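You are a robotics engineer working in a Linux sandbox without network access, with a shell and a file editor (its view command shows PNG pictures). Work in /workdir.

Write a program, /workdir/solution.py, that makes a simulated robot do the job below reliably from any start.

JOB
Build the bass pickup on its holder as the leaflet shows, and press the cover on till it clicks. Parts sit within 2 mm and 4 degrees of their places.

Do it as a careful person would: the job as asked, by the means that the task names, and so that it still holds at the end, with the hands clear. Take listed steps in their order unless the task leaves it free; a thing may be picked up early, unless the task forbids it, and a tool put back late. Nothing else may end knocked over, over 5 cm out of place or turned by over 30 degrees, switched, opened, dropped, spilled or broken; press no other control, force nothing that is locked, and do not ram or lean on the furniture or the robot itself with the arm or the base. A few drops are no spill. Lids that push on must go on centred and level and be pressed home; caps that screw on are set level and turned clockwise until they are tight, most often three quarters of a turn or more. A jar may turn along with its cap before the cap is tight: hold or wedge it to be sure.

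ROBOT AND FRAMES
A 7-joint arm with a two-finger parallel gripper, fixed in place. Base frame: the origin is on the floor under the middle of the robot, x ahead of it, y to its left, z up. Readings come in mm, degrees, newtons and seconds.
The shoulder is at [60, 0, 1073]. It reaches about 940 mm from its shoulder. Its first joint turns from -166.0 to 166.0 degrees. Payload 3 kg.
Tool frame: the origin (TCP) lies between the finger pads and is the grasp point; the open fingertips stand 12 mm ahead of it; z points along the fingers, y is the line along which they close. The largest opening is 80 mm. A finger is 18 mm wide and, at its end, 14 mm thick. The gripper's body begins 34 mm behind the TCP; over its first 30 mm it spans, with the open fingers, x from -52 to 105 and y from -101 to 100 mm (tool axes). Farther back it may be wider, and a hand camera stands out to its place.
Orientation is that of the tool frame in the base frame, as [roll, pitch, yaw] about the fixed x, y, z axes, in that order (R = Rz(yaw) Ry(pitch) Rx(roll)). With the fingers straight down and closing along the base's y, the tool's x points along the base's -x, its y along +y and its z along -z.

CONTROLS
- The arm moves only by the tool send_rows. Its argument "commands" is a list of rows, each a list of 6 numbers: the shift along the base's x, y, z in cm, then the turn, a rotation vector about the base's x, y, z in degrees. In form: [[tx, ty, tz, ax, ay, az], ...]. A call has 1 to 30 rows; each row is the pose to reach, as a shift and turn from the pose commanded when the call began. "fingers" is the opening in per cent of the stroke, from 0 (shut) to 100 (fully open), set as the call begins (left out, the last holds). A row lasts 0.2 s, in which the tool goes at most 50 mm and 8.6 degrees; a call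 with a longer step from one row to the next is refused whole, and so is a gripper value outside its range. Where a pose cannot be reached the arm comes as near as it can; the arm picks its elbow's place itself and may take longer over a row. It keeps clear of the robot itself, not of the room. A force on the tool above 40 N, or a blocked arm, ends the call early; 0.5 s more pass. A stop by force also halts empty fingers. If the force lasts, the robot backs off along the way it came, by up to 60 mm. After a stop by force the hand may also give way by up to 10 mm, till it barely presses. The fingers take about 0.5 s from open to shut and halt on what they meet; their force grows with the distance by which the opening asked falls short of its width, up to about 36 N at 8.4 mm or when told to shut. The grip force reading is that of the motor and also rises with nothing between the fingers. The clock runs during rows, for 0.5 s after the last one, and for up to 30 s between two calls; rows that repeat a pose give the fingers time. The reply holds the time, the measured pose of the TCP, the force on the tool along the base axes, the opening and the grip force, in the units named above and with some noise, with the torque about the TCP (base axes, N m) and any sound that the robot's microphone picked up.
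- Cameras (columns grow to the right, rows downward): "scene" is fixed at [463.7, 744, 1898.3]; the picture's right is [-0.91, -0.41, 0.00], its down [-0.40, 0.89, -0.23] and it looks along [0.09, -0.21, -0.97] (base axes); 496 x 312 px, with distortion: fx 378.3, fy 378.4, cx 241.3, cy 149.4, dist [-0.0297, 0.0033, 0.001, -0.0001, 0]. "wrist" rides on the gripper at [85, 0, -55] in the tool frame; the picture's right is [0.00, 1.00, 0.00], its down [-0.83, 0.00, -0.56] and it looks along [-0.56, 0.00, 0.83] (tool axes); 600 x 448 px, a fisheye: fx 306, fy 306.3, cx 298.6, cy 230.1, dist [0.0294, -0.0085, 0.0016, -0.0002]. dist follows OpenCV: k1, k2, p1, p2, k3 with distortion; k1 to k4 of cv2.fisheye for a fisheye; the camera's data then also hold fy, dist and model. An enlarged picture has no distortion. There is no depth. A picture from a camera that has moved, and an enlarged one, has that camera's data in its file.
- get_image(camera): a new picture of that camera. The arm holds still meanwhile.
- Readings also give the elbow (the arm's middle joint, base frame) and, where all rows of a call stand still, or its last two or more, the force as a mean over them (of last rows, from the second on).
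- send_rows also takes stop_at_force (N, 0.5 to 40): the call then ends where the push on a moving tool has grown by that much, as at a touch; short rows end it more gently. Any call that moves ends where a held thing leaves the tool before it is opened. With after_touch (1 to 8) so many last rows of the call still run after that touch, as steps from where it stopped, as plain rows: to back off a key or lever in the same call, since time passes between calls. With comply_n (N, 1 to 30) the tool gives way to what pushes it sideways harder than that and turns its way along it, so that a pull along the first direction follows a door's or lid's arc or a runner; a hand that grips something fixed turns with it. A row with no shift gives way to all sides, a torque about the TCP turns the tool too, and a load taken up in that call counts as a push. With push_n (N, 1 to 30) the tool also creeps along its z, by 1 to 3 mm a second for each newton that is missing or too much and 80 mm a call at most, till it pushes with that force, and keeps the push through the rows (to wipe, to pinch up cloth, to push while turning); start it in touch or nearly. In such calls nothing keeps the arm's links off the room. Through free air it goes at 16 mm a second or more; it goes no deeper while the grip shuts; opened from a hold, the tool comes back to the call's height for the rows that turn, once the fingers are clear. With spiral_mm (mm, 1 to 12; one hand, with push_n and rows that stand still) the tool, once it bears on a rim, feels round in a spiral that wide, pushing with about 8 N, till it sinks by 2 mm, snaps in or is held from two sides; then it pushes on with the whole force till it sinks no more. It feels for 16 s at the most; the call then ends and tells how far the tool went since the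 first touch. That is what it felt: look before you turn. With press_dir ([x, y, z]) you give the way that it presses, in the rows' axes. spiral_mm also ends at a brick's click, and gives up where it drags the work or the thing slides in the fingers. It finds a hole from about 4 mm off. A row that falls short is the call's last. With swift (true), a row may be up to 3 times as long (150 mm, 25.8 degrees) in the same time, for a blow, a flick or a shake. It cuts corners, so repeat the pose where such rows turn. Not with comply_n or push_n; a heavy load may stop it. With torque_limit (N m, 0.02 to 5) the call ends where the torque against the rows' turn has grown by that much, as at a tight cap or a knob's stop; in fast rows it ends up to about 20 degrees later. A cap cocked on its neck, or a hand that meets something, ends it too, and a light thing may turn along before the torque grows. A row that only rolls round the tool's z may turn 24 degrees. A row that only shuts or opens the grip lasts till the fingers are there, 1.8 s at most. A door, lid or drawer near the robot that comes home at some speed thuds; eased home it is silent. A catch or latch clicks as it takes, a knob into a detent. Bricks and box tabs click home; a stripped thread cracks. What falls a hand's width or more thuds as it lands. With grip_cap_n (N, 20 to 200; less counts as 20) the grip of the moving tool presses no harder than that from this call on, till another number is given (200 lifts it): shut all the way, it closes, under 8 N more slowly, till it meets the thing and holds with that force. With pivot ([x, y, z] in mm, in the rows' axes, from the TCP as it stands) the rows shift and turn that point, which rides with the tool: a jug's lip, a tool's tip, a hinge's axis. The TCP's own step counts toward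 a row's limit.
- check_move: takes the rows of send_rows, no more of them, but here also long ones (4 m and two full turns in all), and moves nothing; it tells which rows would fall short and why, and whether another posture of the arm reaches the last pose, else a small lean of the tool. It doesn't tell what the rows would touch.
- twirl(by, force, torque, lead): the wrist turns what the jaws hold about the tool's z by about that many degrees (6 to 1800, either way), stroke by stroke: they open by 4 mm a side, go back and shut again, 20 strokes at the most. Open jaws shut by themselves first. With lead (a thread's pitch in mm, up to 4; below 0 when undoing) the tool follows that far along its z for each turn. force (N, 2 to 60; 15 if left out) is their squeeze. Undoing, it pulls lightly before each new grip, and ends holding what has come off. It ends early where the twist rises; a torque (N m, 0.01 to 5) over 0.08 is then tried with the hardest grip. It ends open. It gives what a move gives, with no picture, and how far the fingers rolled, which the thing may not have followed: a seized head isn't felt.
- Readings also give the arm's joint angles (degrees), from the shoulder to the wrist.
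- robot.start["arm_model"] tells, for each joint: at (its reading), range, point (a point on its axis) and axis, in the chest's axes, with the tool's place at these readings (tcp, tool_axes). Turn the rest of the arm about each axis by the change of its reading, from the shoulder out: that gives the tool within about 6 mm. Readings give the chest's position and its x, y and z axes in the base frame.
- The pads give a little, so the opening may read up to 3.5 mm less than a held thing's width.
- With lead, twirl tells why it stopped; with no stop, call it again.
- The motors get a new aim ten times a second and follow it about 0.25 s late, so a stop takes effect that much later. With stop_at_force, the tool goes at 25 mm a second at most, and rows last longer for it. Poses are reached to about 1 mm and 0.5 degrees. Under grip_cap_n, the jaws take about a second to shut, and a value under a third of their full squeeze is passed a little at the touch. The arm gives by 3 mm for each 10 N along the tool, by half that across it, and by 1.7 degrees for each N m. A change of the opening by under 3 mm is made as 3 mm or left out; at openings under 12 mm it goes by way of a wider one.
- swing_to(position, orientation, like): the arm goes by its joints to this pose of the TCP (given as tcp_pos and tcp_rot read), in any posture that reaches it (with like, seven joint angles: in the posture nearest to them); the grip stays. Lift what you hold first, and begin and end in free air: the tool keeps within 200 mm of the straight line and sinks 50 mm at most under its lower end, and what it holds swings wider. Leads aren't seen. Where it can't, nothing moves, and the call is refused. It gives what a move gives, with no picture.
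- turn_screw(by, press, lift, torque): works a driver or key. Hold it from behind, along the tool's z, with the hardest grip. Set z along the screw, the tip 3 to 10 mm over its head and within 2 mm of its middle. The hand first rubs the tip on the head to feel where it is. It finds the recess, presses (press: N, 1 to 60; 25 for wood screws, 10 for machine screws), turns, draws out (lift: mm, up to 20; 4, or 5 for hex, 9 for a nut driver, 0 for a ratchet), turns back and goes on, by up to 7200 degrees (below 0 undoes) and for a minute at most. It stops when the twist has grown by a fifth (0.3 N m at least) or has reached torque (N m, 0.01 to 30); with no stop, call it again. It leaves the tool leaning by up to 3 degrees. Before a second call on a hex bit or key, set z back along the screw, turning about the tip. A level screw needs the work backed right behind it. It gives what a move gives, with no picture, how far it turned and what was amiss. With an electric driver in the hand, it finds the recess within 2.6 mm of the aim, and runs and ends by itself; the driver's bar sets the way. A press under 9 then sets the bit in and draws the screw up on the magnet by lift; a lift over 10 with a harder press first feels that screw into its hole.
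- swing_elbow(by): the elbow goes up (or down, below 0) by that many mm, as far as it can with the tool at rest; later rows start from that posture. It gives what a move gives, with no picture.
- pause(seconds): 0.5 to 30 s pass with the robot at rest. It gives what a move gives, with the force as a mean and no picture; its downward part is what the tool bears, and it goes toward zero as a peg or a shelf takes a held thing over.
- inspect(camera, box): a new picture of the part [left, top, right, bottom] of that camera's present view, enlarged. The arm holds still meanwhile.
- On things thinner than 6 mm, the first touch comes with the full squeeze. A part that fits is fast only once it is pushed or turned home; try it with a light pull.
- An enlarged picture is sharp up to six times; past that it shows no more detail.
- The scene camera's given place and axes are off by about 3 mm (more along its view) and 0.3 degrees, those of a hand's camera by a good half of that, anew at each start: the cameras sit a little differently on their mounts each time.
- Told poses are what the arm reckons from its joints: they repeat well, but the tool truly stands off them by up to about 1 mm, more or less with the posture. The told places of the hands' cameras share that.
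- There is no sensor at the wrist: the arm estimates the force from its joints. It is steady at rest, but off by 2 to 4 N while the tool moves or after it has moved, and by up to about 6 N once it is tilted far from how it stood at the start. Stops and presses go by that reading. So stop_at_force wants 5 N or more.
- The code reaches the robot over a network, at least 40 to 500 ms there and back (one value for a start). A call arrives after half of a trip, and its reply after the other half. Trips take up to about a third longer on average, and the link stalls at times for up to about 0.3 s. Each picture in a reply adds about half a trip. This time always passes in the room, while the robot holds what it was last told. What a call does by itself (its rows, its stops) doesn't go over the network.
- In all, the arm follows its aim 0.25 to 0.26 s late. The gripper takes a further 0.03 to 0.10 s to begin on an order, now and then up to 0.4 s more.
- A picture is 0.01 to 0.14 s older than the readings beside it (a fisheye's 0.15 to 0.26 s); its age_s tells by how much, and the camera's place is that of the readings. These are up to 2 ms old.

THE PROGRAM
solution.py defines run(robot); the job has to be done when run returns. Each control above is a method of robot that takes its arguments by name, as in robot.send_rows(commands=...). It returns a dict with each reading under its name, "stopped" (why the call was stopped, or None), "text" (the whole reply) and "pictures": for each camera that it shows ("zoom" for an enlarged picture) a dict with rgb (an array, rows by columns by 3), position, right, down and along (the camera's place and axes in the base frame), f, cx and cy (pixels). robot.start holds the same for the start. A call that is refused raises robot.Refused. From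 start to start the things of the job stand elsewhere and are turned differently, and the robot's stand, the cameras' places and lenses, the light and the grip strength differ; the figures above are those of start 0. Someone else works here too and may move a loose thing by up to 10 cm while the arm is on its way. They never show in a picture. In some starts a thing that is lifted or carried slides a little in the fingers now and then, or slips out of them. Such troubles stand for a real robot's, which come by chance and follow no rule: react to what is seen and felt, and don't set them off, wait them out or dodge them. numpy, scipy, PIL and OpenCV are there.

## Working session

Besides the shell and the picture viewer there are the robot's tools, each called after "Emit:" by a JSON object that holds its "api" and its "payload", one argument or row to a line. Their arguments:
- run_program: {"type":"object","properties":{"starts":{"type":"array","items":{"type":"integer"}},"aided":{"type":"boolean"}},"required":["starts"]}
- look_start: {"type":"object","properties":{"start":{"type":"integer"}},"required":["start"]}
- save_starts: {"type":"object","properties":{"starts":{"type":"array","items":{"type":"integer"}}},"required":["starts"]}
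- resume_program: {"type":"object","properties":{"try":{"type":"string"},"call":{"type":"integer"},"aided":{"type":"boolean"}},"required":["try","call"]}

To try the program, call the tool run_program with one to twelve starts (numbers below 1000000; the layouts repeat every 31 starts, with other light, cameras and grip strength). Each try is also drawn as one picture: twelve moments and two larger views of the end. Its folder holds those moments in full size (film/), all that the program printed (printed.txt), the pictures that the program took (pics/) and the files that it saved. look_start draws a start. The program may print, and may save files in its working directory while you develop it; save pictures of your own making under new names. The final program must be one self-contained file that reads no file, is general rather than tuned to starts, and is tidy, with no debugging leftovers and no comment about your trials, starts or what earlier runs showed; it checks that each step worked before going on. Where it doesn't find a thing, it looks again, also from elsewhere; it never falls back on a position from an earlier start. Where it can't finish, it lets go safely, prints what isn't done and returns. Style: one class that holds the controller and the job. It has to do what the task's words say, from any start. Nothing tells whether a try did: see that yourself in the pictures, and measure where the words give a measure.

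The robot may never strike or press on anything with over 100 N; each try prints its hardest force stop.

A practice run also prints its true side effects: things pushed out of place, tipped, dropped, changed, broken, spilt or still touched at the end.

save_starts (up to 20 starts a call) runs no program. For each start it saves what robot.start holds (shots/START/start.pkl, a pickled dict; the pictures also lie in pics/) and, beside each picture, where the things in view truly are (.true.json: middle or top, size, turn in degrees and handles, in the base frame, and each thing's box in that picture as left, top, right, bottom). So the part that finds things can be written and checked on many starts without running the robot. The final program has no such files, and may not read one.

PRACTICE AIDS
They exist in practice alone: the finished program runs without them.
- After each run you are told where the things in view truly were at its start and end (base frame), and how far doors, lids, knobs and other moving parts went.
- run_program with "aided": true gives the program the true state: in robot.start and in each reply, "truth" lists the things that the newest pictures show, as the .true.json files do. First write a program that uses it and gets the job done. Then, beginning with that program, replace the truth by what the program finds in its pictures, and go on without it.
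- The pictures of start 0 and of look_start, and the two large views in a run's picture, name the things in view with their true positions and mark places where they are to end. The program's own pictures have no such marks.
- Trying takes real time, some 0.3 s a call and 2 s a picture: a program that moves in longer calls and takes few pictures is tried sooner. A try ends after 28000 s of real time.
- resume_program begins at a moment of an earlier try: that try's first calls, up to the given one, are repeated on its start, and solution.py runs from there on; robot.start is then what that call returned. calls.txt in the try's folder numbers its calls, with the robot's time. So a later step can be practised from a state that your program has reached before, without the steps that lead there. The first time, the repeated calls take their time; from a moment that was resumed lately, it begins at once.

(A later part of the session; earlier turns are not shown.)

```bash
cd /workdir; cat src/d_arm.py src/e_parts.py
```

```text
# ---------------------------------------------------------------- room and arm

ARM_SPARE = 8
STRAIGHTEST_ELBOW = 40
LIMIT_MARGIN = np.array([6, 6, 6, 6, 8, 6, 14])
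SWIVELS = np.array([0, -20, 20, -40, 40, -55, 55, -68, 68, -78, 78, -87, 87])
DOWN = pose(turn=(180, 0, 0))


def thing(form, T, **more):
    return Record(shape=form, T=T, **more)


def points_of(body):
    return apply(body.T, body.shape.edges[:, :3])


def distance(points, body):
    """Signed distance of each point from the body's blocks."""
    beyond = abs(apply(inv(body.T), points)[..., None, :] - body.shape.middles) - body.shape.halves
    return (norm(np.maximum(beyond, 0), axis=-1) + np.minimum(beyond.max(-1), 0)).min(-1)


def gap(body, others, enough=12.0):
    """The least distance of the body from the others, told up to enough."""
    least = enough
    for other in others:
        if norm(body.T[:3, 3] - other.T[:3, 3]) > norm(body.shape.size) + norm(other.shape.size) + enough:
            continue
        for a, b in ((body, other), (other, body)):
            points = points_of(a)
            near = (abs(apply(inv(b.T), points)) < b.shape.size + enough).all(1)
            if near.any():
                least = min(least, distance(points[near], b).min())
    return least


def lowest(body):
    return points_of(body)[:, 2].min()


def arm_model(start):
    """Joint axes, and balls (link, centre, radius) that enclose the arm, at the model's own posture."""
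    told, chest = start["arm_model"], np.array(start["chest position"])
    points, axes = chest + told["point"], unit(np.array(told["axis"]))
    tool = pose(chest + told["tcp"])
    tool[:3, :3] = Rotation.from_matrix(np.transpose(told["tool_axes"])).as_matrix()
    shoulder, elbow, wrist, flange = points[[1, 3, 4, 6]]
    out = unit(flange - wrist - axes[6] * ((flange - wrist) @ axes[6]))
    balls = [(2, shoulder + axes[2] * d, 58) for d in (130, 175, 220)]
    balls += [(2, elbow + axes[3] * d, 55) for d in (-58, -20, 20, 58)]
    balls += [(2, (elbow + shoulder + axes[2] * 240) / 2 - axes[3] * 30, 55),
              (3, (elbow + wrist - axes[4] * 310) / 2 + axes[3] * 30, 55)]
    balls += [(4, wrist - axes[4] * back + axes[5] * aside, radius) for back, aside, radius in (
        (300, 0, 57), (260, 0, 56), (220, 10, 53), (185, 45, 43), (150, 70, 35), (115, 78, 35),
        (80, 82, 37), (45, 82, 42), (0, 80, 50), (0, 35, 52), (0, -5, 52))]
    balls += [(5, wrist + out * ahead + axes[6] * down, 47)
              for ahead, down in ((44, 0), (88, -35), (88, 5), (88, 45))]
    balls += [(6, apply(tool, np.array([0, y, -128])), 46) for y in (-40, 0, 40)]
    links, centres, radii = map(np.array, zip(*balls))
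    return Record(at=np.array(told["at"]), limits=np.array(told["range"]), points=points, axes=axes,
                  tool=tool, links=links, centres=np.c_[centres, np.ones(len(balls))], radii=radii + ARM_SPARE)


def link_frames(arm, postures):
    """For each posture, how each of the seven links has moved from the model's posture."""
    T, frames = np.eye(4), []
    for angles, point, axis in zip((np.atleast_2d(postures) - arm.at).T, arm.points, arm.axes):
        joint = np.tile(np.eye(4), (len(angles), 1, 1))
        joint[:, :3, :3] = Rotation.from_rotvec(np.outer(angles, axis), degrees=True).as_matrix()
        joint[:, :3, 3] = point - joint[:, :3, :3] @ point
        T = T @ joint
        frames.append(T)
    return np.stack(frames, 1)


def tool_poses(arm, postures):
    return link_frames(arm, postures)[:, 6] @ arm.tool


def arm_gap(arm, postures, bodies, enough=50):
    """For each posture, the arm's least distance from the bench and the bodies, told up to enough."""
    centres = np.einsum("nkij,kj->nki", link_frames(arm, postures)[:, arm.links, :3], arm.centres)
    distances = centres[..., 2] - BENCH
    for body in bodies:
        near = norm(centres - body.T[:3, 3], axis=2) < norm(body.shape.size) + arm.radii + enough
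        distances[near] = np.minimum(distances[near], distance(centres[near], body))
    return np.minimum((distances - arm.radii).min(1), enough)


def follow(arm, postures, goals, keep_swivel=False):
    """The postures in which the arm comes from the given ones to the tool poses, and which hold."""
    postures, goals = np.array(postures, float), np.asarray(goals)
    for _ in range(20):
        frames = link_frames(arm, postures)
        tools = frames[:, 6] @ arm.tool
        turns = Rotation.from_matrix(goals[:, :3, :3] @ tools[:, :3, :3].transpose(0, 2, 1)).as_rotvec()
        errors = np.c_[(goals - tools)[:, :3, 3] / 300, turns]
        if abs(errors).max() < 1e-4:
            break
        axes = np.einsum("nkij,kj->nki", frames[..., :3, :3], arm.axes)
        points = np.einsum("nkij,kj->nki", frames[..., :3, :3], arm.points) + frames[..., :3, 3]
        effects = np.concatenate([np.cross(axes, tools[:, None, :3, 3] - points) / 300, axes], 2)
        effects[:, 2] *= not keep_swivel
        damping = np.eye(6) * (1e-4 + 0.05 * (errors ** 2).sum(1))[:, None, None]
        pulls = np.linalg.solve(effects.transpose(0, 2, 1) @ effects + damping, errors[..., None])
        steps = (effects @ pulls)[..., 0]
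        postures += np.degrees(steps / np.maximum(1, 2 * abs(steps).max(1, keepdims=True)))
        postures[:, 3] = np.maximum(postures[:, 3], 30)
    if keep_swivel:
        centre = arm.limits[6].mean()
        postures[:, 6] = (postures[:, 6] - centre + 180) % 360 - 180 + centre
    free = (postures > arm.limits[:, 0] + LIMIT_MARGIN) & (postures < arm.limits[:, 1] - LIMIT_MARGIN)
    return postures, free.all(1) & (norm(errors, axis=1) < 1e-3) & (postures[:, 3] > STRAIGHTEST_ELBOW)


def postures_for(arm, goals, swivel):
    """Elbow-up postures for the tool poses with the third joint at swivel, and which of them hold."""
    postures = np.add([0, 30, 0, 85, 0, 70, 0], np.outer(swivel, [-0.45, 0, 1, 0, -0.3, 0, 0]))
    postures[:, 0] += heading((goals[:, :3, 3] - arm.points[0]).T)
    postures[:, 6] = heading((goals[:, :3, :1] * tool_poses(arm, postures)[:, :3, :2]).sum(1).T)
    return follow(arm, postures, goals, keep_swivel=True)


# ---------------------------------------------------------------- parts: finding, gripping, seating

def grip(width, offsets, tip, top, frame=np.eye(4), firm=True):
    """A way to hold a part: the pads close along frame's y, and overlap it from tip to top.

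    A grip that is not firm serves only to bring the part to a better place.
    """
    return Record(width=width, offsets=offsets, tip=tip, top=top, frame=frame, firm=firm)


def spins(step, flip=False):
    turns = [pose(turn=UP * angle) for angle in range(0, 360, step)]
    return turns + [pose(UP * flip, AHEAD * 180) @ T for T in turns if flip]


ORDER = [PLATE, MAGNET, COIL, POLE, POLE, POLE, POLE, COVER]
QUARTER = pose(turn=UP * 90)
MAGNET_ON_EDGE = pose((0, 3, 6.25), AHEAD * 90)
POLE_LYING = pose((-9.5, 0, 4.76), LEFT * 90)

# base: what the part is set on; seats: its places there; entry: how far over its seat it first
# touches; drop: how far over its seat it is let go; alike: turns that leave it the same; pitch: the
# tool's best pitch; lean: how aslant it may be set down;
# searches: stance, grain, turn step and count of matches; sure: the score that a close look needs.
KINDS = {
    PLATE.name: Record(
        base=HOLDER, seats=[(0, 0, 22)], entry=8, drop=0, proud=0, alike=spins(180), pitch=10, lean=3,
        grips=[grip(16.9, (-21.8, 21.8), 2.6, 6.1)]
        + [grip(3, (0,), 7, 15, pose(AHEAD * 39) @ turn, firm=False) for turn in spins(45)],
        searches=[(pose(UP * 10), 1.5, 4, 3)], sure=0.33, catches=()),
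    MAGNET.name: Record(
        base=PLATE, seats=[(0, 0, 2)], entry=4.5, drop=0, proud=0, alike=spins(180, 6), pitch=20, lean=55,
        grips=[grip(12.5, (0, -4, 4), 0.8, 6), grip(12.5, (-14, 14, -23, 23, -29, 29), 0.8, 6, firm=False),
               grip(64, (0, -4, 4), 0.8, 6, QUARTER, firm=False),
               grip(64, (0, -4, 4), 2, 12.5, inv(MAGNET_ON_EDGE) @ QUARTER, firm=False),
               grip(6, (0, -12, 12, -24, 24), 3, 12.5, inv(MAGNET_ON_EDGE), firm=False)],
        searches=[(pose(UP * 8), 1.2, 5, 20), (raised(MAGNET_ON_EDGE, 2), 1.2, 5, 20)], sure=0.45, catches=(0, -20, 20)),
    COIL.name: Record(
        base=PLATE, seats=[(0, 0, 8)], entry=8.5, drop=0, proud=0, alike=spins(180, 13.8), pitch=20, lean=3,
        grips=[grip(25, (0, -12, 12, -24, 24), 0.8, 13.8)],
        searches=[(pose(), 1.2, 4, 4), (pose(UP * 30), 1.2, 4, 2)], sure=0.36, catches=POLE_PLACES),
    POLE.name: Record(
        base=COIL, seats=[(x, 0, 0) for x in POLE_PLACES], entry=14, drop=4, proud=0, alike=spins(15, 19.05),
        pitch=28, lean=12,
        grips=[grip(9.5, (0, -3, 3, 5, -5), 10.8, 18.4), grip(9.5, (0, -6, 6), 0.8, 6, inv(POLE_LYING), firm=False)],
        searches=[(pose(), 0.7, 180, 60), (POLE_LYING, 1, 12, 150)], sure=0.48, catches=()),
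    COVER.name: Record(
        base=COIL, seats=[(0, 0, -6)], entry=20.5, drop=0, proud=4, alike=spins(180), pitch=10, lean=3,
        grips=[grip(30.8, (0, -12, 12, -24, 24), 9, 22.8)],
        searches=[(pose(), 1.2, 4, 4), (pose(UP * 35), 1.2, 4, 2)], sure=0.3, catches=POLE_PLACES),
}
PAD = np.array([(x, 0, z) for x in np.linspace(-8.8, 8.8, 12) for z in np.linspace(-6, 12, 12)])
LEANS = [(0, 0, 0), (18, 0, 0), (-18, 0, 0), (0, 11, 0), (0, -11, 0), (0, 26, 0), (0, -26, 0)]
PITCHES = (-32, -27, -20, -10, 0, 10, 20, 28, 36, 43, 48, 55)


def grasp_pose(way, offset, pitch):
    """The tool's pose in the part's frame."""
    lean = DOWN @ pose(turn=LEFT * pitch)
    pad = apply(lean, PAD)
    lift = way.tip - pad[:, 2].min()
    return way.frame @ pose((offset - pad[pad[:, 2] + lift < way.top, 0].mean(), 0, lift)) @ lean


def tip_pose(pitch):
    """The tool's pose that rests the fingertips on the origin."""
    return DOWN @ pose(turn=LEFT * pitch) @ pose((8.8 * (pitch > 0), 0, -12))


def hook_pose(pitch, roll):
    """The tool's pose that puts the outer corner of one open finger lowest, on the origin."""
    return DOWN @ pose(turn=AHEAD * roll) @ pose(turn=LEFT * pitch) @ pose((8.8, -51 * np.sign(roll), -12))


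def hand(T, opening, stroke=0):
    return [thing(fingers_shape(round(opening * 2) / 2, stroke), T), thing(PALM, T), thing(CAMERA, T)]


def room_for(bodies, others):
    """The least distance of the bodies from the others and from the bench."""
    return min(min(gap(body, others), lowest(body) - BENCH) for body in bodies)


def grounded(form, T, place=(0, 0, 0)):
    """T shifted so that the shape rests on the bench with its middle over the place."""
    return pose(UP * (BENCH - lowest(thing(form, T))) + (place - middle(form, T)) * (1, 1, 0)) @ T


def set_down_pose(form, pick):
    """How the grasp best sets the part on the bench: upright if it can, else as it lay. With a cost."""
    options = [(100, grounded(form, squared(pick.T)))]
    for pitch in range(-40, 65, 2):
        T = DOWN @ pose(turn=LEFT * pitch) @ inv(pick.grasp)
        if lean_of(T) < KINDS[form.name].lean:
            T = grounded(form, T)
            fall = max(0, 0.5 - room_for(hand(T @ pick.grasp, pick.way.width), []))
            if (flaw := lean_of(T) + 6 * fall) < KINDS[form.name].lean:
                options.append((flaw + 0.4 * max(0, pitch - 44), raised(T, fall)))
    return min(options, key=lambda option: option[0])


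def lean_of(T):
    return min(tilt(T), 180 - tilt(T))


def spun(T, along):
    """A round part's pose, turned about its axis: lying, with its y level; standing, with its x along."""
    return T @ pose(turn=UP * heading((UP if lean_of(T) > 45 else along) @ T[:3, :3]))


def apart(a, b):
    """How far the middles of two things lie apart, seen from above."""
    return norm((middle(a.shape, a.T) - middle(b.shape, b.T))[:2])


def slid(T, eye, rise):
    """T moved along the line of sight from the eye, so that it comes higher by rise."""
    ray = eye - T[:3, 3]
    return pose(ray * rise / ray[2]) @ T


def settled(part, others):
    """The lowest pose along the line of sight at which the part is clear of the others."""
    for height in (0, 3, 6, 9, 14, 17, 22, 24, 30, 38, 44):
        T = slid(part.T, part.eye, BENCH + height - lowest(part))
        if gap(thing(part.shape, T), others) > -1.6:
            return T
    return part.T


def candidates_for(form, view, known, decoys):
    """Matches of the shape in a bird view, the best first; those at the decoys count less.

    A small part also has to differ in tone from what is round it, above all where it overlaps known things.
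    """
    grey, dark = tones(view)
    bright = cv2.findContours(np.uint8(dark < 0.5), cv2.RETR_EXTERNAL, cv2.CHAIN_APPROX_SIMPLE)[0]
    bench = cv2.convexHull(max(bright, key=cv2.contourArea))
    tone = grey * dark if form is MAGNET else grey * (1 - dark)
    parts = [other for other in known if other.shape.name in KINDS]
    tabs = [apply(other.T, tab[:, :3]) for other in known if other.shape is HOLDER for tab in CLAMP_TABS]
    for points in tabs + [points_of(other) for other in parts] if form is POLE else ():
        cv2.fillConvexPoly(tone, pixel_hull(view, points), 0)
    found = []
    for stance, grain, step, tries in KINDS[form.name].searches:
        for T, score in propose(form, stance, view, grain, range(0, 180, step), tries):
            part, centre = thing(form, T, eye=view.T[:3, 3]), middle(form, T)
            part.score = score ** 2 * 0.6 ** sum(apart(part, decoy) < 13 for decoy in decoys)
            if form is MAGNET or form is POLE:
                free = gap(part, known) > 2 or any(norm((tab.mean(0) - centre)[:2]) < 12 for tab in tabs)
                part.score *= contrast(form, T, view, tone) + 0.2 + 0.2 * free
            elif gap(part, parts) < -2:
                part.score *= 0.6
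            if cv2.pointPolygonTest(bench, project(view, centre), False) < 0:
                part.score *= 0.3
            if part.score > 0.025 and unhidden(view, centre[None])[0]:
                found.append(part)
    return sorted(found, key=lambda part: -part.score)


def find_parts(view, fixtures, built, decoys):
    """The best matches in a bird view for the parts not yet built in, each resting on something."""
    known, found = fixtures + built, []
    for form in (PLATE, COVER, COIL, MAGNET, POLE):
        count = sum(one is form for one in ORDER[len(built):])
        avoided = built + [decoy for decoy in decoys if decoy.shape is form]
        for part in candidates_for(form, view, known + found, avoided) if count else ():
            twins = [other for other in known + found if other.shape is form]
            if count and all(apart(part, other) > 9 for other in found + twins) and gap(part, twins) > -1:
                part.T = fit(form, part.T, [view], (2, 1.2), (3, 3, 0.5, 0.3, 0.3, 3))[0]
                found.append(part)
                count -= 1
    found.sort(key=lambda part: -part.shape.size[2] * (part.shape is not PLATE))
    for k, part in enumerate(found):
        part.T = settled(part, known + found[:k])
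    return found


def bare_bench(view, parts):
    """A map of where a bird view shows nothing but the bench and the given parts."""
    clutter = np.uint8(np.maximum(*tones(view)) > 0.8)
    for part in parts:
        hull = pixel_hull(view, points_of(part))
        cv2.fillConvexPoly(clutter, hull, 0)
        cv2.polylines(clutter, [hull], True, 0, 24)
    clutter = cv2.morphologyEx(clutter, cv2.MORPH_OPEN, np.ones((7, 7)))
    return np.float32(1 - cv2.dilate(clutter, np.ones((25, 25))))


def best_fit(form, starts, views, spread, covers=(), frame=np.eye(4), weigh=lambda T: 1):
    """Fits the shape from each start, then tries round the best fits, which may lie on the wrong edges."""
    def attempt(T, expected, reaches):
        T, score = fit(form, T, views, reaches, spread, covers, expected, frame)
        score *= weigh(T)
        step = np.kron(np.eye(2), frame[:3, :3].T) @ step_between(expected, T) / spread
        return Record(T=T, score=score, merit=score - 0.004 * step @ step, expected=expected)

    results = sorted((attempt(T, T, (3, 2, 1.2, 0.8, 0.5)) for T in starts), key=lambda result: -result.merit)
    ahead = unit((results[0].T - views[-1].T)[:3, 3] * (1, 1, 0))
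    shifts = [pose(ahead * a + UP * b) for a, b in product(np.arange(-3, 4) * 1.3, np.arange(-2, 3) * 1.6)]
    return max((attempt(shift @ best.T, best.expected, (1.2, 0.8, 0.5))
                for best in results[:1 + len(starts) // 30] for shift in shifts), key=lambda result: result.merit)


def fit_leaflet(T, view):
    return fit(LEAFLET, T, [view], (8, 6, 4, 3), (8, 8, 0.5, 0.1, 0.1, 2))


def likelier(plain, odd):
    """The plain fit, unless the odd one is clearly better."""
    return odd if odd.score > plain.score + 0.05 else plain


def squared(T):
    """T turned the least way so that one of its axes is upright."""
    axis = abs(T[2, :3]).argmax()
    turn = Rotation.align_vectors([UP], [T[:3, axis] * np.sign(T[2, axis])])[0]
    return nudged(T, np.r_[0, 0, 0, turn.as_rotvec(degrees=True)])


def guesses(part, view):
    """The part's supposed pose, and the poses near it in which its shape matches the view."""
    form, centre = part.shape, middle(part.shape, part.T)
    bird, poses = bird_view([view], pose((*centre[:2], BENCH)), 110, 110, 0.5), [part.T]
    for stance, grain, step, _ in KINDS[form.name].searches:
        stance = raised(stance, lowest(part) - BENCH - lowest(thing(form, stance)))
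        found = [T for T, _ in propose(form, stance, bird, grain, range(0, 180, step), 30)]
        poses += [T for T in found if norm((middle(form, T) - centre)[:2]) < 12 + form.size[0] / 2][:2]
    return poses


def plausibility(form, views, others):
    """A function that marks down poses at which a part would float, lie in a fixture, or be steel that looks wooden."""
    fixtures = [other for other in others if other.shape.name not in KINDS]
    greys, spine = [tones(view)[0] for view in views], np.linspace((-0.8, 0, 0.5), (0.8, 0, 0.5), 9) * form.size

    def weigh(T):
        part = [thing(form, T)]
        rests = room_for(part, fixtures) > -3 and room_for(part, others) < 3.5
        steel = max(sample(grey, project(view, apply(T, spine[None]))).mean() for grey, view in zip(greys, views))
        return (1 if rests else 0.65) * (min(1, 0.4 + steel) if form is MAGNET or form is POLE else 1)

    return weigh


def fit_resting(part, views, covers=(), rough=False):
    """Fits a part that lies level or leans; rough also tries other stances, places and heights.

    The score is that of the view that agrees best.
    """
    form, starts, shifts = part.shape, [squared(part.T)], []
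    weigh = plausibility(form, views, covers) if rough else lambda T: 1
    if rough:
        levels = [thing(form, squared(T)) for T in guesses(part, views[-1])]
        eyes = [part.eye] + [views[-1].T[:3, 3]] * len(levels)
        heights = np.r_[BENCH:max(BENCH + 26, lowest(part) + 8):4]
        starts += [slid(one.T, eye, height - lowest(one)) for one, eye in zip(levels, eyes) for height in heights]
        shifts = [pose((x, y, 0)) @ starts[0] for x, y in product(np.linspace(-7.5, 7.5, 7), repeat=2)]
    plain = best_fit(form, starts + shifts, views, (3, 3, 2.5, 0.3, 0.3, 5), covers, weigh=weigh)
    turns = LEANS @ levelled(part.T)[:3, :3].T
    starts = [part.T] + [nudged(T, np.r_[0, 0, 0, turn]) for T in starts[1:] + [plain.T] for turn in turns]
    leaning = best_fit(form, starts, views, (3, 3, 3, 6, 6, 5), covers, weigh=weigh)
    if rough:
        starts = [nudged(leaning.T, np.r_[UP * rise, turn / 2]) for rise in (0, -4, 4) for turn in turns]
        leaning = best_fit(form, starts, views, (3, 3, 3, 6, 6, 5), covers, weigh=weigh)
    result = likelier(plain, leaning)
    scores = [fit(form, result.T, [view], (1.2, 0.8, 0.5), np.full(6, 0.6), covers)[1] for view in views]
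    return Record(T=result.T, score=max(scores) * weigh(result.T))


def fit_held(part, tool, view):
    """Fits a part between the pads, where it was last known to be or where it may have slid."""
    T, frame, play = tool @ part.in_hand, pose(turn=UP * (heading(tool[:3, 1]) - 90)), part.shape.size[0] / 16
    slipped = [nudged(T, np.r_[frame[:3, 0] * along - UP * down, tool[:3, 1] * turn])
               for along, down, turn in product((0, -play, play), (0, 4), (0, -7, 7))]
    return likelier(best_fit(part.shape, [T], [view], (0.7, 0.5, 0.7, 0.4, 0.6, 0.4), frame=frame),
                    best_fit(part.shape, slipped, [view], (0.5 + play, 0.5, 3, 0.6, 4, 0.6), frame=frame))
```

```bash
cd /workdir; sed -n 1,360p src/f_job.py
```

```text
# ---------------------------------------------------------------- the job

HOVER = 55
SEEN = 0.33
PATIENCE = 24
VIEWPOINTS = [(0, 0), (-110, 0), (110, 0), (0, 90), (0, -90)]
PULLS = [pose(turn=UP * angle)[:3, 0] * length for angle in range(0, 360, 24) for length in (30, 60, 90)]


class PickupBuilder:
    """Drives the arm and builds the pickup.

    InterruptedError stands for a mishap that another try can mend, RuntimeError for one that ends the job.
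    """

    def __init__(self, robot):
        self.robot, self.arm = robot, arm_model(robot.start)
        self.held = self.bare = self.mishap = None
        self.clicked = self.shaken = False
        self.note(robot.start)
        self.aim = self.tool
        self.lens = robot.start["pictures"]["wrist"]
        self.camera = inv(self.tool) @ camera_pose(self.lens)
        self.fixtures, self.built, self.loose, self.decoys, self.refused = [], [], [], [], []
        self.viewpoints = cycle(VIEWPOINTS)

    # -------------------------------------------------------- moving

    def note(self, reply, aim=None, touching=False):
        """Takes in the readings after a call, and checks that the arm arrived and still holds its part."""
        self.tool = pose(reply["tcp_pos"], Rotation.from_euler("xyz", reply["tcp_rot"], True).as_rotvec(True))
        self.joints, self.opening, self.reply = np.array(reply["joint angles"]), reply["grip_width"], reply
        if aim is not None:
            self.aim = self.tool if reply["stopped"] else aim
        if "leant on" in reply["text"]:
            self.mishap = "the arm brushed against something"
        if self.held and self.opening < max(0.5, self.held.pick.way.width - 4.5):
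            self.held, self.shaken = None, True
            raise InterruptedError("the part slipped out of the fingers")
        if aim is not None and reply["stopped"] and not touching:
            self.shaken = True
            raise InterruptedError(f"the arm was stopped: {reply['stopped']}")

    def send(self, steps, opening=None, **options):
        """Runs rows, given in mm and degrees from the present aim."""
        steps = np.array(steps, float)
        if opening is not None:
            options["fingers"] = float(np.clip(opening / 0.8, 0, 100))
        try:
            reply = self.robot.send_rows(commands=(steps / (10, 10, 10, 1, 1, 1)).tolist(), **options)
        except self.robot.Refused as refusal:
            raise InterruptedError(f"a move was refused: {refusal}") from refusal
        self.note(reply, nudged(self.aim, steps[-1]), "stop_at_force" in options)

    def move(self, goal, pace=16, rest=0, **options):
        step = step_between(self.aim, goal)
        count = int(np.clip(np.ceil(max(norm(step[:3]) / pace, norm(step[3:]) / 6)), 1, 30 - rest))
        self.send(np.outer(np.minimum(np.arange(1, count + rest + 1) / count, 1), step), **options)

    def feel(self, goal, force=7, pace=2):
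        """Moves slowly till the tool meets something. Returns how far over the goal it ended."""
        self.move(goal, pace, stop_at_force=force)
        return self.tool[2, 3] - goal[2, 3]

    def line_up(self, goal):
        """Brings the held part's ends over those of the goal pose.

        Small steps are lost to the joints' friction, so each correction starts with a lift.
        """
        ends = np.outer(SIDES, AHEAD * self.held.shape.size[0])
        self.move(goal @ inv(self.held.in_hand), rest=3)
        for _ in range(6):
            miss = apply(goal, ends) - apply(self.tool @ self.held.in_hand, ends)
            if norm(miss[:, :2], axis=1).max() < 0.3:
                break
            step = 0.6 * step_between(self.tool, goal @ inv(self.held.in_hand))
            self.send([step + (0, 0, 3, 0, 0, 0)] + [step] * 4)

    def set_fingers(self, opening):
        if abs(opening - self.opening) > 1:
            self.send(np.zeros((2, 6)), opening)

    def try_swing(self, posture, T):
        """Whether the arm went by its joints to the posture. The elbow swivels less than asked, so it asks for more."""
        turn = Rotation.from_matrix(T[:3, :3]).as_euler("xyz", degrees=True)
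        like = follow(self.arm, [posture * (1, 1, 1.055, 1, 1, 1, 1)], [T], keep_swivel=True)[0][0]
        like = like if abs(like - posture).max() < 12 else posture
        try:
            reply = self.robot.swing_to(position=T[:3, 3].tolist(), orientation=turn.tolist(), like=like.tolist())
        except self.robot.Refused:
            self.refused.append(posture)
            return False
        self.note(reply, T)
        return True

    def things(self, but=None):
        return [other for other in self.fixtures + self.built + self.loose if other is not but]

    def arm_room(self, postures):
        return arm_gap(self.arm, postures, self.things())

    def bodies_at(self, T):
        carried = [thing(self.held.shape, T @ self.held.in_hand)] if self.held else []
        return hand(T, self.opening) + carried

    def route(self, goal):
        """Postures by which the arm swings to the goal posture without touching anything."""
        ends, others = np.array([self.joints, goal]), self.things()
        shifts = [(0, 25), (0, 60), (0, 120), (60, 120), (0, 220), (120, 220), (200, 350)]
        between = np.repeat(np.linspace(*ends, 5), len(shifts), 0)
        lifted = [pose(unit((self.arm.points[0] - T[:3, 3]) * (1, 1, 0)) * back + UP * rise) @ T
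                  for T, (back, rise) in zip(tool_poses(self.arm, between), cycle(shifts))]
        vias, reached = follow(self.arm, between, lifted, keep_swivel=True)
        nodes = np.vstack([ends, vias[reached]])
        arm_rooms = self.arm_room(ends) - 2
        hand_rooms = np.array([room_for(self.bodies_at(T), others) - 1 for T in tool_poses(self.arm, ends)])

        def is_clear(a, b):
            """Room may be as scarce as at the route's ends only near them."""
            postures = np.linspace(nodes[a], nodes[b], int(abs(nodes[a] - nodes[b]) @ (4, 4, 2, 3, 2, 2, 1) / 10) + 3)
            away = np.maximum(abs(postures[:, None] - ends).sum(2) - 15, 0)
            arm_needs, hand_needs = (arm_rooms + 0.2 * away).min(1), (hand_rooms + 0.1 * away).min(1)
            return (self.arm_room(postures) > np.minimum(arm_needs, 14)).all() and all(
                room_for(self.bodies_at(T), others) > min(need, 8)
                for T, need in zip(tool_poses(self.arm, postures), hand_needs))

        queue, done = [(0, [0])], set()
        while queue:
            cost, path = heappop(queue)
            if path[-1] in done or len(path) > 1 and not is_clear(*path[-2:]):
                continue
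            if path[-1] == 1:
                return nodes[path[1:]]
            done.add(path[-1])
            for k, node in enumerate(nodes):
                left = norm(node - nodes[path[-1]]) + norm(node - goal) - norm(nodes[path[-1]] - goal)
                heappush(queue, (cost + left + 15, path + [k]))
        raise InterruptedError("there is no clear way for the arm")

    def travel(self, posture, T):
        """Swings to the posture in short stretches, since a long swing may stray from the checked way."""
        stops = [self.joints]
        for via in self.route(posture):
            stops += list(np.linspace(stops[-1], via, int(abs(via - stops[-1]).max() / 45) + 2)[1:])
        for stop in stops[1:-1]:
            self.try_swing(stop, tool_poses(self.arm, stop)[0])
        if not self.try_swing(posture, T):
            if abs(posture - self.joints).max() > 20:
                raise InterruptedError("the arm cannot take the planned posture")
            self.move(T, rest=1)

    def travel_beside(self, posture, T):
        """Swings to one side of the tool pose, from where the hand does not hide what lies below."""
        goals = [T @ pose(LEFT * 28 * side) for side in (*SIDES, 0)]
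        postures, reached = follow(self.arm, [posture] * 3, goals, keep_swivel=True)
        rooms = np.minimum(self.arm_room(postures), 30)
        rooms += [30 * (room_for(self.bodies_at(goal), self.things()) > 5) for goal in goals]
        best = np.where(reached, rooms - (0, 0, 12), -np.inf).argmax() if reached.any() else 2
        self.travel(postures[best], goals[best])

    def reach(self, goals, rise, least):
        """For each tool pose, the best posture for coming down on it from rise above, and its cost."""
        goals, swivels = np.repeat(goals, len(SWIVELS), 0), np.tile(SWIVELS, len(goals))
        above, usable = postures_for(self.arm, raised(goals, rise), swivels)
        room = self.arm_room(above)
        usable &= room > least
        if rise and usable.any():
            below, reached = follow(self.arm, above[usable], goals[usable])
            room[usable] = np.minimum(room[usable], self.arm_room(below)) - 1e3 * ~reached
        costs = 25 / np.clip(room + 6, 1, 50) + 0.004 * abs(swivels) + 0.002 * abs(above - self.joints).sum(1)
        costs += sum(2 * (abs(above - posture)[:, :4].max(1) < 15) for posture in self.refused)
        costs = np.where(usable & (room > least), costs, np.inf).reshape(-1, len(SWIVELS))
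        return above.reshape(len(costs), -1, 7)[np.arange(len(costs)), costs.argmin(1)], costs.min(1)

    def reachable(self, options, rise, least=3):
        """The options whose tool pose the arm can take, each with its posture, the cheapest first."""
        goals = np.array([option.tool for option in options])
        postures, costs = self.reach(goals, rise, least) if options else ([], [])
        for option, posture, cost in zip(options, postures, costs):
            option.posture, option.cost = posture, option.cost + cost
        return sorted((option for option in options if option.cost < np.inf), key=lambda option: option.cost)

    # -------------------------------------------------------- seeing

    def zoom(self, box):
        self.note(self.robot.pause(seconds=0.5))
        picture = self.robot.inspect(camera="wrist", box=[int(v) for v in box])["pictures"]["zoom"]
        return make_view(picture["rgb"], self.tool @ self.camera, picture["f"], (picture["cx"], picture["cy"]),
                         hand(self.tool, self.opening)[:2] + self.fixtures[2:])

    def look(self, points, margin=6):
        """An enlarged wrist picture that holds the points."""
        local = apply(inv(self.tool @ self.camera), points)
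        angles = np.arctan2(norm(local[:, :2], axis=1), local[:, 2])[:, None]
        radii = self.lens["f"] * angles * (1 + self.lens["dist"][0] * angles ** 2)
        pixels = (self.lens["cx"], self.lens["cy"]) + radii * unit(local[:, :2])
        size = np.array(self.lens["rgb"].shape[1::-1])
        low, high = np.clip([pixels.min(0), pixels.max(0)], 0, size)
        half = np.clip((high - low).max() / 2 + margin, 50, 170)
        centre = np.clip((low + high) / 2, half, size - half)
        return self.zoom([*(centre - half), *(centre + half)])

    def look_at(self, *things, margin=12):
        return self.look(np.vstack([points_of(one) for one in things]), margin)

    def calibrate(self):
        """Finds how the wrist camera truly sits, from where it sees the open finger pads."""
        pads, views = pads_shape(self.opening), []
        for side in SIDES:
            views.append(self.look(apply(self.tool, np.array([[0, side * (self.opening / 2 + 4), 3]]))))
            views[-1].covers = []
        ray = unit(self.camera[:3, 3])
        starts = [self.tool @ pose(np.cross(ray, LEFT) * a + LEFT * b + ray * c)
                  for a, b, c in product((-2, 0, 2), (-2.5, 0, 2.5), (-2, 2))]
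        T, score = max((fit(pads, T, views, (3, 2, 1.5, 1, 0.6), (3, 3, 3, 0.2, 0.2, 0.2), expected=self.tool)
                        for T in starts), key=lambda result: result[1])
        if score > 0.45:
            self.camera = inv(T) @ self.tool @ self.camera
        return score > 0.45

    def outlooks(self, eye, headings):
        """Tool poses that put the camera at eye or nearer to the robot, with the fingers out of its view down."""
        inward = unit((self.arm.points[0] - eye) * (1, 1, 0))
        for retreat, rise in ((0, 0), (50, 0), (100, 30), (150, 80), (220, 150)):
            tools = [pose(eye + inward * retreat + UP * rise, UP * angle) @ DOWN @ pose(turn=LEFT * 20)
                     @ pose(-self.camera[:3, 3]) for angle in headings]
            yield from self.reachable([Record(tool=T, cost=0) for T in tools
                                       if room_for(self.bodies_at(T), self.things()) > 10], 0)

    def overlook(self, eye, headings):
        if (outlook := next(self.outlooks(eye, headings), None)) is None:
            raise InterruptedError("the camera cannot be brought over the bench")
        self.travel(outlook.posture, outlook.tool)

    def share_seen(self, T, part):
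        """How much of the part's outline the camera would see with the open hand at T."""
        view = Record(rgb=self.lens["rgb"], T=T @ self.camera, f=self.lens["f"], covers=hand(T, 80)[:2],
                      centre=np.array([self.lens["cx"], self.lens["cy"]]))
        places, _, facing = outline(part.shape, part.T, view, self.things(but=part))
        return len(places) / facing

    def stereo_pairs(self, part, pick):
        """Pairs of (posture, tool pose) side by side over the part, first over the grasp if there is one."""
        outlooks = chain([Record(tool=raised(pick.tool, HOVER), posture=pick.posture)] if pick else [],
                         self.outlooks(middle(part.shape, part.T) + UP * 170, range(0, 360, 20)))
        for outlook in outlooks:
            tools = [outlook.tool @ pose(LEFT * 26 * side) for side in SIDES]
            postures, reached = follow(self.arm, [outlook.posture] * 2, tools, keep_swivel=True)
            rooms = [room_for(hand(T, 80), self.things()) for T in tools]
            if reached.all() and min(*self.arm_room(postures), *rooms) > 7:
                yield list(zip(postures, tools))

    def behold(self, part, pick=None):
        """Takes two views of the part, from the first pair of places that shows it well, else from the best."""
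        pair = max(islice(self.stereo_pairs(part, pick), 20), default=None,
                   key=lambda pair: min(0.6, *(self.share_seen(T, part) for _, T in pair)))
        if pair is None:
            raise InterruptedError(f"the camera cannot be brought over the {part.shape.name}")
        self.set_fingers(80)
        views = []
        for posture, T in pair:
            self.travel(posture, T)
            views.append(self.look_at(part, margin=35))
        return views

    def find_fixtures(self):
        picture = self.robot.start["pictures"]["scene"]
        scene = make_view(picture["rgb"], camera_pose(picture), picture["f"], (picture["cx"], picture["cy"]))
        eye, along = scene.T[:3, 3], scene.T[:3, 2]
        centre = eye + along * (BENCH - eye[2]) / along[2]
        self.move(raised(self.aim, max(0, BENCH + 410 - self.aim[2, 3])), pace=40, opening=80)
        calibrated = False
        for shift in ((0, 0), (-150, 0), (0, 150), (0, -150), (150, 0)):
            self.overlook(centre + (*shift, 490), range(0, 360, 15))
            calibrated = calibrated or self.calibrate()
            view = self.zoom((110, 0, 490, 330))
            bird = bird_view([view], pose((*view.T[:2, 3], BENCH)), 450, 450, 1.4)
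            found = [propose(form, pose(), bird, 2.5, range(0, 360, 3), 1)[0] for form in (HOLDER, BOARD)]
            holder, board = (thing(form, fit(form, T, [view], (6, 4, 3, 2), (8, 8, 0.5, 0.1, 0.1, 3))[0])
                             for form, (T, _) in zip((HOLDER, BOARD), found))
            shifts = np.array([pose((x, y, 0)) @ LEAN for x in range(-168, 169, 8) for y in range(100, 240, 5)])
            poses = np.concatenate([holder.T @ pose(turn=UP * (side + turn)) @ shifts
                                    for side in (0, 180) for turn in range(-10, 11, 2)])
            scores = match(LEAFLET, poses, view, 3) + match(LEAFLET, poses, scene, 2)
            if calibrated and found[0][1] > 0.38 and found[1][1] > 0.3 and scores.max() > 0.45:
                self.fixtures = [holder, board, thing(LEAFLET, fit_leaflet(poses[scores.argmax()], view)[0])]
                return
        raise RuntimeError("the holder, the parts board and the leaflet were not all found")

    def work_area(self):
        """A frame on the bench amid the parts, with its x along the bench, away from the parts board."""
        holder, board = self.fixtures[0].T, self.fixtures[1].T
        turn = heading(holder[:3, 0]) + 180 * (apply(inv(holder), board[:3, 3])[0] > 0)
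        return pose((*holder[:2, 3], BENCH), UP * turn) @ pose(AHEAD * 30)

    def survey(self):
        """Finds the loose parts and the bare bench anew, from the next viewpoint."""
        area = self.work_area()
        headings = [heading(area[:3, 0]) + side * 90 + k for side in SIDES for k in (-15, 0, 15)]
        self.set_fingers(80)
        self.overlook(apply(area, np.r_[next(self.viewpoints), 450]), headings)
        views = [self.look(apply(area, np.array([(x + s * half, t * 150, 0) for s in SIDES for t in SIDES])), 0)
                 for x, half in ((0, 330), (-190, 120), (0, 120), (190, 120))]
        bird = bird_view(views, area, 330, 180, 0.5)
        for fixture in self.fixtures[bool(self.built):2]:
            fixture.T = fit(fixture.shape, fixture.T, [bird], (4, 2, 1.2), (4, 4, 0.3, 0.1, 0.1, 2))[0]
        self.follow_leaflet(views[0])
        self.loose = find_parts(bird, self.fixtures, self.built, self.decoys)
        self.bare = Record(view=bird, mask=bare_bench(bird, self.loose))

    def follow_leaflet(self, view):
        """Keeps track of the leaflet, which stands loose."""
        leaflet, view = self.fixtures[2], Record(**{**vars(view), "covers": view.covers[:2]})
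        poses = np.array([nudged(leaflet.T, (x, y, 0, 0, 0, turn))
                          for x, y, turn in product(range(-60, 61, 6), range(-60, 61, 6), range(-16, 17, 2))])
        starts = leaflet.T, poses[match(LEAFLET, poses, view, 3).argmax()]
        T, score = max((fit_leaflet(T, view) for T in starts), key=lambda result: result[1])
        leaflet.T = T if score > 0.3 else leaflet.T

    def is_bare(self, body):
        """Whether the last survey saw plain bench under the body."""
        points = points_of(body) * (1, 1, 0) + UP * BENCH
        pixels = project(self.bare.view, points[None])
        return inside(self.bare.view, pixels, 30).all() and sample(self.bare.mask, pixels).min() > 0.5

    def locate(self, part, views, rough=False):
        """Fits a resting part to the views, and checks that it is there."""
        result = fit_resting(part, views, self.things(but=part), rough)
        sunk = lowest(thing(part.shape, result.T)) < BENCH - 4
        if sunk or result.score < (KINDS[part.shape.name].sure if rough else SEEN):
            self.decoys.append(part)
            self.loose = [other for other in self.loose if other is not part]
            raise InterruptedError(f"the {part.shape.name} is not where it was")
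        part.T, part.eye = result.T, views[-1].T[:3, 3]

    def sight(self, base, seat, earlier=()):
        """Looks at the held part and its seat, and fits both the part and its base. Returns the view."""
        part = self.held
        view = self.look_at(self.bodies_at(self.tool)[-1], thing(part.shape, base.T @ seat), margin=25)
        held = fit_held(part, self.tool, view)
        if held.score > SEEN:
            part.in_hand = inv(self.tool) @ held.T
        view.covers.append(self.bodies_at(self.tool)[-1])
        above = [other for other in self.built if other.T[2, 3] > base.T[2, 3] - 1 and other is not base]
        below = best_fit(base.shape, [base.T], [*earlier, view], (1.5, 1.5, 1, 0.3, 0.3, 1), above)
        if below.score > SEEN:
            base.T = below.T
        return view

    # -------------------------------------------------------- planning

    def base_of(self, part):
        return next(other for other in self.fixtures + self.built if other.shape is KINDS[part.shape.name].base)

    def seats(self, part):
        """The free places for the part, both ways round."""
        places = [self.base_of(part).T @ pose(seat) for seat in KINDS[part.shape.name].seats]
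        taken = [other.T for other in self.built if other.shape is part.shape]
        return [T @ turn for T in places for turn in spins(180)
                if all(norm((T - other)[:2, 3]) > 9 for other in taken)]
```

```bash
cd /workdir; sed -n 361,700p src/f_job.py
```

```text
    def picks(self, part, others, firm):
        """The grasps that the hand and the arm can take, the best first."""
        kind, options = KINDS[part.shape.name], []
        lying = spun(part.T, self.fixtures[0].T[:3, 0]) if part.shape is POLE else part.T
        for turn, way in product(kind.alike, kind.grips):
            T = lying @ turn
            frame = T @ way.frame
            if tilt(frame) > 45 or firm > way.firm or part.shape is POLE and abs(frame[2, 1]) > 0.15:
                continue
            for offset, pitch in product(way.offsets, PITCHES):
                grasp = grasp_pose(way, offset, pitch)
                cost = 0.03 * (abs(offset) + abs(pitch - kind.pitch)) + 0.02 * tilt(frame)
                options.append(Record(T=T, grasp=grasp, way=way, tool=T @ grasp, cost=cost, opening=None))
        options = self.reachable(options, HOVER - 15)
        queue = [(pick.cost, k) for k, pick in enumerate(options)]
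        while queue:
            pick = options[(k := heappop(queue)[1])]
            if pick.opening:
                yield pick
                continue
            for stroke in (10, 5):
                room = room_for(hand(raised(pick.tool, 2.5), pick.way.width + stroke, stroke), others)
                if room > (2 if stroke == 10 else 0.5):
                    pick.opening = pick.way.width + stroke
                    pick.cost += 3 / min(room, 3) - stroke / 10
                    heappush(queue, (pick.cost, k))
                    break

    def placings(self, part, pick, targets, rise):
        """The targets (pose, cost) at which the grasp can let go of the part, the best first."""
        others = self.things(but=part)
        places = self.reachable([Record(T=T, tool=T @ pick.grasp, cost=cost) for T, cost in targets], rise)
        for place in places:
            place.room = room_for(hand(raised(place.tool, 2), pick.way.width + 6, 6), others)
            if place.room > 0.5:
                place.cost += 2 / min(place.room, 2) + 0.002 * abs(place.posture - pick.posture).sum()
                yield place

    def best_seat(self, part, pick):
        kind = KINDS[part.shape.name]
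        targets = [(raised(T, kind.drop), 0) for T in self.seats(part) if pick.way.firm]
        return min(self.placings(part, pick, targets, kind.entry + 20 - kind.drop),
                   key=lambda place: place.cost, default=None)

    def best_spot(self, part, pick):
        """A free spot on the bench to set the part down on, from where it can be taken well."""
        T = set_down_pose(part.shape, pick)[1]
        area, others, targets = self.work_area() @ pose(UP * -BENCH), self.things(but=part), []
        for x, y, turn in product(range(-100, 181, 28), range(-100, 101, 25), range(0, 360, 40)):
            body = thing(part.shape, area @ pose((x, y, 0), UP * turn) @ T)
            if self.is_bare(body) and (room := gap(body, others, 30)) > 8:
                targets.append((body.T, 0.005 * self.range_of(body.T) - 0.1 * room))
        places = (place for place in self.placings(part, pick, targets, HOVER - 15) if place.room > 2)
        for place in islice(places, 40):
            place.rests = grounded(part.shape, squared(place.T), middle(part.shape, place.T))
            if self.grasp_cost(part, place.rests) < 4:
                return place
        return None

    def range_of(self, T):
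        return norm(T[:2, 3] - self.arm.points[0, :2])

    def grasp_cost(self, part, T):
        """How hard it would be to grasp the part at T: firmly if it is upright, else so as to right it."""
        upright = lean_of(T) < 45
        picks = self.picks(thing(part.shape, T), self.things(but=part), firm=upright)
        return next((pick.cost for pick in picks if upright or set_down_pose(part.shape, pick)[0] < 100), 12)

    def plan_seating(self, part):
        """A grasp with which the part can be taken and seated, or None."""
        plans = []
        for pick in islice(self.picks(part, self.things(but=part), firm=True), 60):
            if place := self.best_seat(part, pick):
                plans.append((pick.cost + place.cost, len(plans), pick))
            if len(plans) == 4:
                break
        return min(plans)[2] if plans else None

    def plan_moving(self, part):
        """A grasp with which the part can be set down upright on a free spot, or None."""
        picks = sorted(islice(self.picks(part, self.things(but=part), firm=False), 100),
                       key=lambda pick: pick.cost + 0.1 * set_down_pose(part.shape, pick)[0])
        return next((pick for pick in picks[:3] + picks[3::12] if self.best_spot(part, pick)), None)

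    def plan(self, part):
        return part.shape is ORDER[len(self.built)] and self.plan_seating(part) or self.plan_moving(part)

    def hooks(self, part):
        """Ways to set the corner of one open finger on the part's top, in a hole if it has one; the best first."""
        points, options = points_of(part), []
        top = pose((*middle(part.shape, part.T)[:2], BENCH + np.ptp(points[:, 2])))
        for x, turn, pitch, roll in product(KINDS[part.shape.name].catches, range(0, 360, 8),
                                            (15, 35, 45, 52, 59, 66), (20, -20, 8, -8)):
            tool = top @ pose(part.T[:3, 0] * (x, x, 0), UP * turn) @ hook_pose(pitch, roll)
            options.append(Record(tool=tool, cost=0.02 * (pitch + abs(x)) + 8 / abs(roll)))
        return (hook for hook in self.reachable(options, 12, least=-2)
                if room_for(hand(hook.tool, 80), self.things(but=part)) > 2)

    def plan_drag(self, part):
        """A hook and a pull that bring the part within the hand's reach, or nearer to it."""
        hooks, others, drags = list(islice(self.hooks(part), 40)), self.things(but=part), []
        least = min(6, gap(thing(part.shape, raised(part.T, 2)), others) - 1)
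        for pull in PULLS if hooks else ():
            path = [thing(part.shape, pose(pull * share + UP * 2) @ part.T) for share in np.linspace(0.1, 1, 10)]
            slides = self.is_bare(path[-1]) and all(gap(body, others) > least for body in path)
            if slides and (hook := self.hook_for(pull, hooks, others)):
                cost = 0.3 * hook.cost + 0.02 * self.range_of(path[-1].T) - 0.05 * gap(path[-1], others, 30)
                pick = next(self.picks(thing(part.shape, pose(pull) @ part.T), others, firm=False), None)
                drags.append(Record(hook=hook, pull=pull, cost=cost + (pick.cost if pick else 12)))
        return min(drags, key=lambda drag: drag.cost, default=None)

    def hook_for(self, pull, hooks, others):
        """The first of the hooks from which arm and hand can make the pull, or None."""
        paths = np.array([[pose(pull * share) @ hook.tool for share in np.linspace(0, 1, 6)] for hook in hooks])
        starts = np.repeat([hook.posture for hook in hooks], 6, 0)
        postures, reached = follow(self.arm, starts, np.concatenate(paths))
        rooms = np.where(reached, self.arm_room(postures), -np.inf).reshape(-1, 6)
        clear = rooms.min(1) > np.minimum(rooms[:, 0] - 1, 4)
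        return next((hook for hook, path, usable in zip(hooks, paths, clear)
                     if usable and all(room_for(hand(T, 80), others) > 2 for T in path)), None)

    def blocker_of(self, part):
        """The loose part that lies on this one or keeps the fingers from it, or None."""
        neighbours = [other for other in self.loose if other is not part]
        if pick := next(self.picks(part, self.fixtures + self.built, firm=False), None):
            bodies = hand(pick.tool, pick.opening, 10)
            return min((other for other in neighbours if gap(other, bodies) < 3),
                       key=lambda other: gap(other, bodies), default=None)
        return None

    # -------------------------------------------------------- handling

    def examine(self, part):
        """Looks at the part from close by. Returns the last view and a grasp, or None for the grasp."""
        views = self.behold(part, self.plan(part))
        self.locate(part, views, rough=True)
        return views[-1], self.plan(part)

    def take(self, part, pick, view):
        """Grips the part and lifts it."""
        part.T, part.pick = pick.T, pick
        self.travel(pick.posture, raised(pick.tool, HOVER - 15))
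        self.move(raised(pick.tool, 24), rest=3, opening=pick.opening)
        self.feel(raised(pick.tool, 2), pace=3)
        self.locate(part, [view, self.look_at(part)])
        if self.feel(part.T @ pick.grasp) > 2.5:
            raise InterruptedError(f"something keeps the fingers from the {part.shape.name}")
        self.send(np.zeros((1, 6)), opening=0)
        if not max(0.5, pick.way.width - 4) < self.opening < pick.way.width + 1.5:
            self.set_fingers(pick.opening)
            raise InterruptedError(f"the fingers missed the {part.shape.name}")
        offset = step_between(inv(pick.grasp), inv(self.tool) @ part.T)
        part.in_hand = nudged(inv(pick.grasp), offset * (1, 0, 1, 0, 1, 0))
        self.held, self.loose = part, [other for other in self.loose if other is not part]
        self.move(raised(self.aim, 8), pace=4)
        self.move(raised(self.aim, HOVER - 8))

    def let_go(self):
        """Opens the fingers a little, lifts them clear and opens them wide."""
        part, self.held = self.held, None
        part.T = self.tool @ part.in_hand
        self.set_fingers(part.pick.way.width + 6)
        self.move(raised(self.aim, 24), pace=8)
        self.move(raised(self.aim, 16), opening=80, rest=1)

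    def put_down(self):
        """Sets the held part down on a free spot of the bench."""
        part = self.held
        if (place := self.best_spot(part, part.pick)) is None:
            raise RuntimeError(f"there is no free spot for the {part.shape.name}")
        self.travel(place.posture, raised(place.tool, HOVER - 15))
        held = fit_held(part, self.tool, self.look_at(self.bodies_at(self.tool)[-1]))
        part.in_hand = inv(self.tool) @ held.T if held.score > SEEN else part.in_hand
        goal = place.T @ inv(part.in_hand)
        self.move(raised(goal, 10))
        self.feel(raised(goal, -1), force=6)
        self.let_go()
        part.T = place.rests
        self.loose.append(part)

    def drag(self, hook, pull):
        """Draws a part over the bench with one finger, and looks where it has come to lie."""
        self.travel(hook.posture, raised(hook.tool, 12))
        self.feel(raised(hook.tool, -5), force=6, pace=1)
        self.move(raised(self.aim, -1), rest=1)
        self.feel(pose(pull) @ self.aim, force=18, pace=4)
        self.move(raised(self.aim, 25), pace=6)
        self.viewpoints = cycle(VIEWPOINTS)
        self.survey()

    def seat(self, place):
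        """Carries the held part to its seat, sets it in and checks that it sits there."""
        part, kind, base = self.held, KINDS[self.held.shape.name], self.base_of(self.held)
        seat = inv(base.T) @ raised(place.T, -kind.drop)
        self.travel_beside(place.posture, raised(place.tool, kind.entry + 20 - kind.drop))
        side_view = self.sight(base, seat)
        self.move(raised(base.T @ seat, kind.entry + 16) @ inv(part.in_hand))
        for shift in ((0, 0), (0, 0), (0.9, 0), (-0.9, 0), (0, 0.8), (0, -0.8)):
            self.move(raised(base.T @ seat, kind.entry + 4) @ inv(part.in_hand), pace=8)
            self.sight(base, seat, [side_view])
            self.line_up(raised(base.T @ seat @ pose((*shift, 0)), kind.entry + 1.5))
            if self.feel(raised(self.aim, kind.drop - kind.entry - 2.5), force=8, pace=1.5) < 2.6 + kind.proud:
                break
            self.move(raised(self.aim, kind.entry / 2), pace=4)
        else:
            self.shaken = True
            self.move(raised(self.aim, 30), pace=8)
            self.put_down()
            raise InterruptedError(f"the {part.shape.name} does not go into its seat")
        self.let_go()
        part.T = base.T @ seat
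        (self.built if self.sits(part, [self.look_at(part, margin=25)]) else self.loose).append(part)

    def sits(self, part, views):
        """Whether the views show the part in the seat where it is supposed to be. Notes where it is."""
        kind, seat = KINDS[part.shape.name], part.T
        result = fit_resting(part, views, [other for other in self.built if other is not part])
        ends = np.outer(SIDES, AHEAD * part.shape.size[0]) + UP * part.shape.size[2] / 2
        miss = apply(result.T, ends) - apply(seat, ends)
        good = norm(miss[:, :2], axis=1).max() < 2 and miss[:, 2].max() < 1.8 + kind.proud and tilt(result.T) < 5
        if result.score > SEEN and not (good and part.shape is POLE):
            part.T = levelled(result.T) if good else result.T
        return good and result.score > SEEN

    def review(self):
        """After a knock, counts the uppermost parts as loose again, till one is seen to sit in its place."""
        while self.shaken and self.built and not self.sits(self.built[-1], self.behold(self.built[-1])):
            self.loose.append(self.built.pop())
        self.shaken = False

    def press_cover(self):
        """Presses on the cover's long edges, beside the pole pieces, harder each time till it clicks."""
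        back = raised(self.built[-1].T, COVER.size[2])
        touches = self.reachable([Record(tool=back @ turn @ tip_pose(pitch), cost=0.02 * pitch)
                                  for turn, pitch in product(spins(180), (0, 10, 20, 30))], 20)
        if not touches:
            raise RuntimeError("the fingers cannot reach the cover")
        touch = touches[0]
        self.set_fingers(13)
        self.travel(touch.posture, raised(touch.tool, 20))
        for force in (32, 35, 38):
            self.move(raised(touch.tool, 4))
            self.feel(raised(touch.tool, -20), force, pace=1)
            self.clicked = bool(re.search("heard:.*(snap|click)", self.reply["text"]))
            if self.clicked:
                return
        self.move(raised(touch.tool, 25), pace=8)
        self.loose.append(self.built.pop())
        print("Trying again: the cover did not click.")

    def advance(self):
        """Seats the next part, or first makes that possible: by moving it, or what is in its way."""
        form = ORDER[len(self.built)]
        if not self.held:
            parts = [part for part in self.loose if part.shape is form]
            if not parts:
                raise InterruptedError(f"the {form.name} was not found")
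            part = max(parts, key=lambda part: part.score)
            view, pick = self.examine(part)
            if not pick and (blocker := self.blocker_of(part)):
                part = blocker
                view, pick = self.examine(part)
            if not pick:
                if (drag := self.plan_drag(part)) is None:
                    self.decoys.append(part)
                    raise InterruptedError(f"the {part.shape.name} cannot be reached")
                return self.drag(drag.hook, drag.pull)
            self.take(part, pick, view)
        place = self.held.shape is form and self.best_seat(self.held, self.held.pick)
        return self.seat(place) if place else self.put_down()

    def lift(self):
        self.move(raised(self.aim, max(0, BENCH + 95 - self.aim[2, 3])), pace=10)

    def recover(self):
        """Lifts the hand clear and, if it is empty, looks over the bench anew."""
        self.lift()
        if not self.fixtures:
            self.find_fixtures()
        if not self.held:
            self.review()
            self.survey()
        self.mishap = None

    def withdraw(self):
        """Sets down whatever is still held, and takes the open hand clear."""
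        with suppress(InterruptedError, RuntimeError):
            if self.held:
                self.put_down()
        with suppress(InterruptedError):
            if self.held:
                self.feel(raised(self.aim, BENCH - lowest(self.bodies_at(self.aim)[-1])), pace=5)
                self.let_go()
        with suppress(InterruptedError):
            self.lift()
            self.set_fingers(80)

    def build(self):
        """Works on till the cover clicks, or till many steps in a row have brought nothing."""
        best = idle = 0
        while not self.clicked:
            try:
                if self.mishap or self.bare is None:
                    self.recover()
                if len(self.built) < len(ORDER):
                    self.advance()
                else:
                    self.press_cover()
            except InterruptedError as mishap:
                print(f"Trying again: {mishap}.")
                self.mishap = mishap
            idle += 1
            if len(self.built) > best:
                best, idle, self.viewpoints = len(self.built), 0, cycle(VIEWPOINTS)
            if idle == PATIENCE:
                raise RuntimeError(self.mishap or "the next part does not go into its seat")

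    def run(self):
        try:
            self.build()
            print("The pickup is built, and its cover has clicked home.")
        except RuntimeError as trouble:
            left = [f"seat the {form.name}" for form in ORDER[len(self.built):]] + ["press the cover home"]
            print(f"Giving up: {trouble}. Not done: {', '.join(left)}.")
        self.withdraw()


def run(robot):
    PickupBuilder(robot).run()
```

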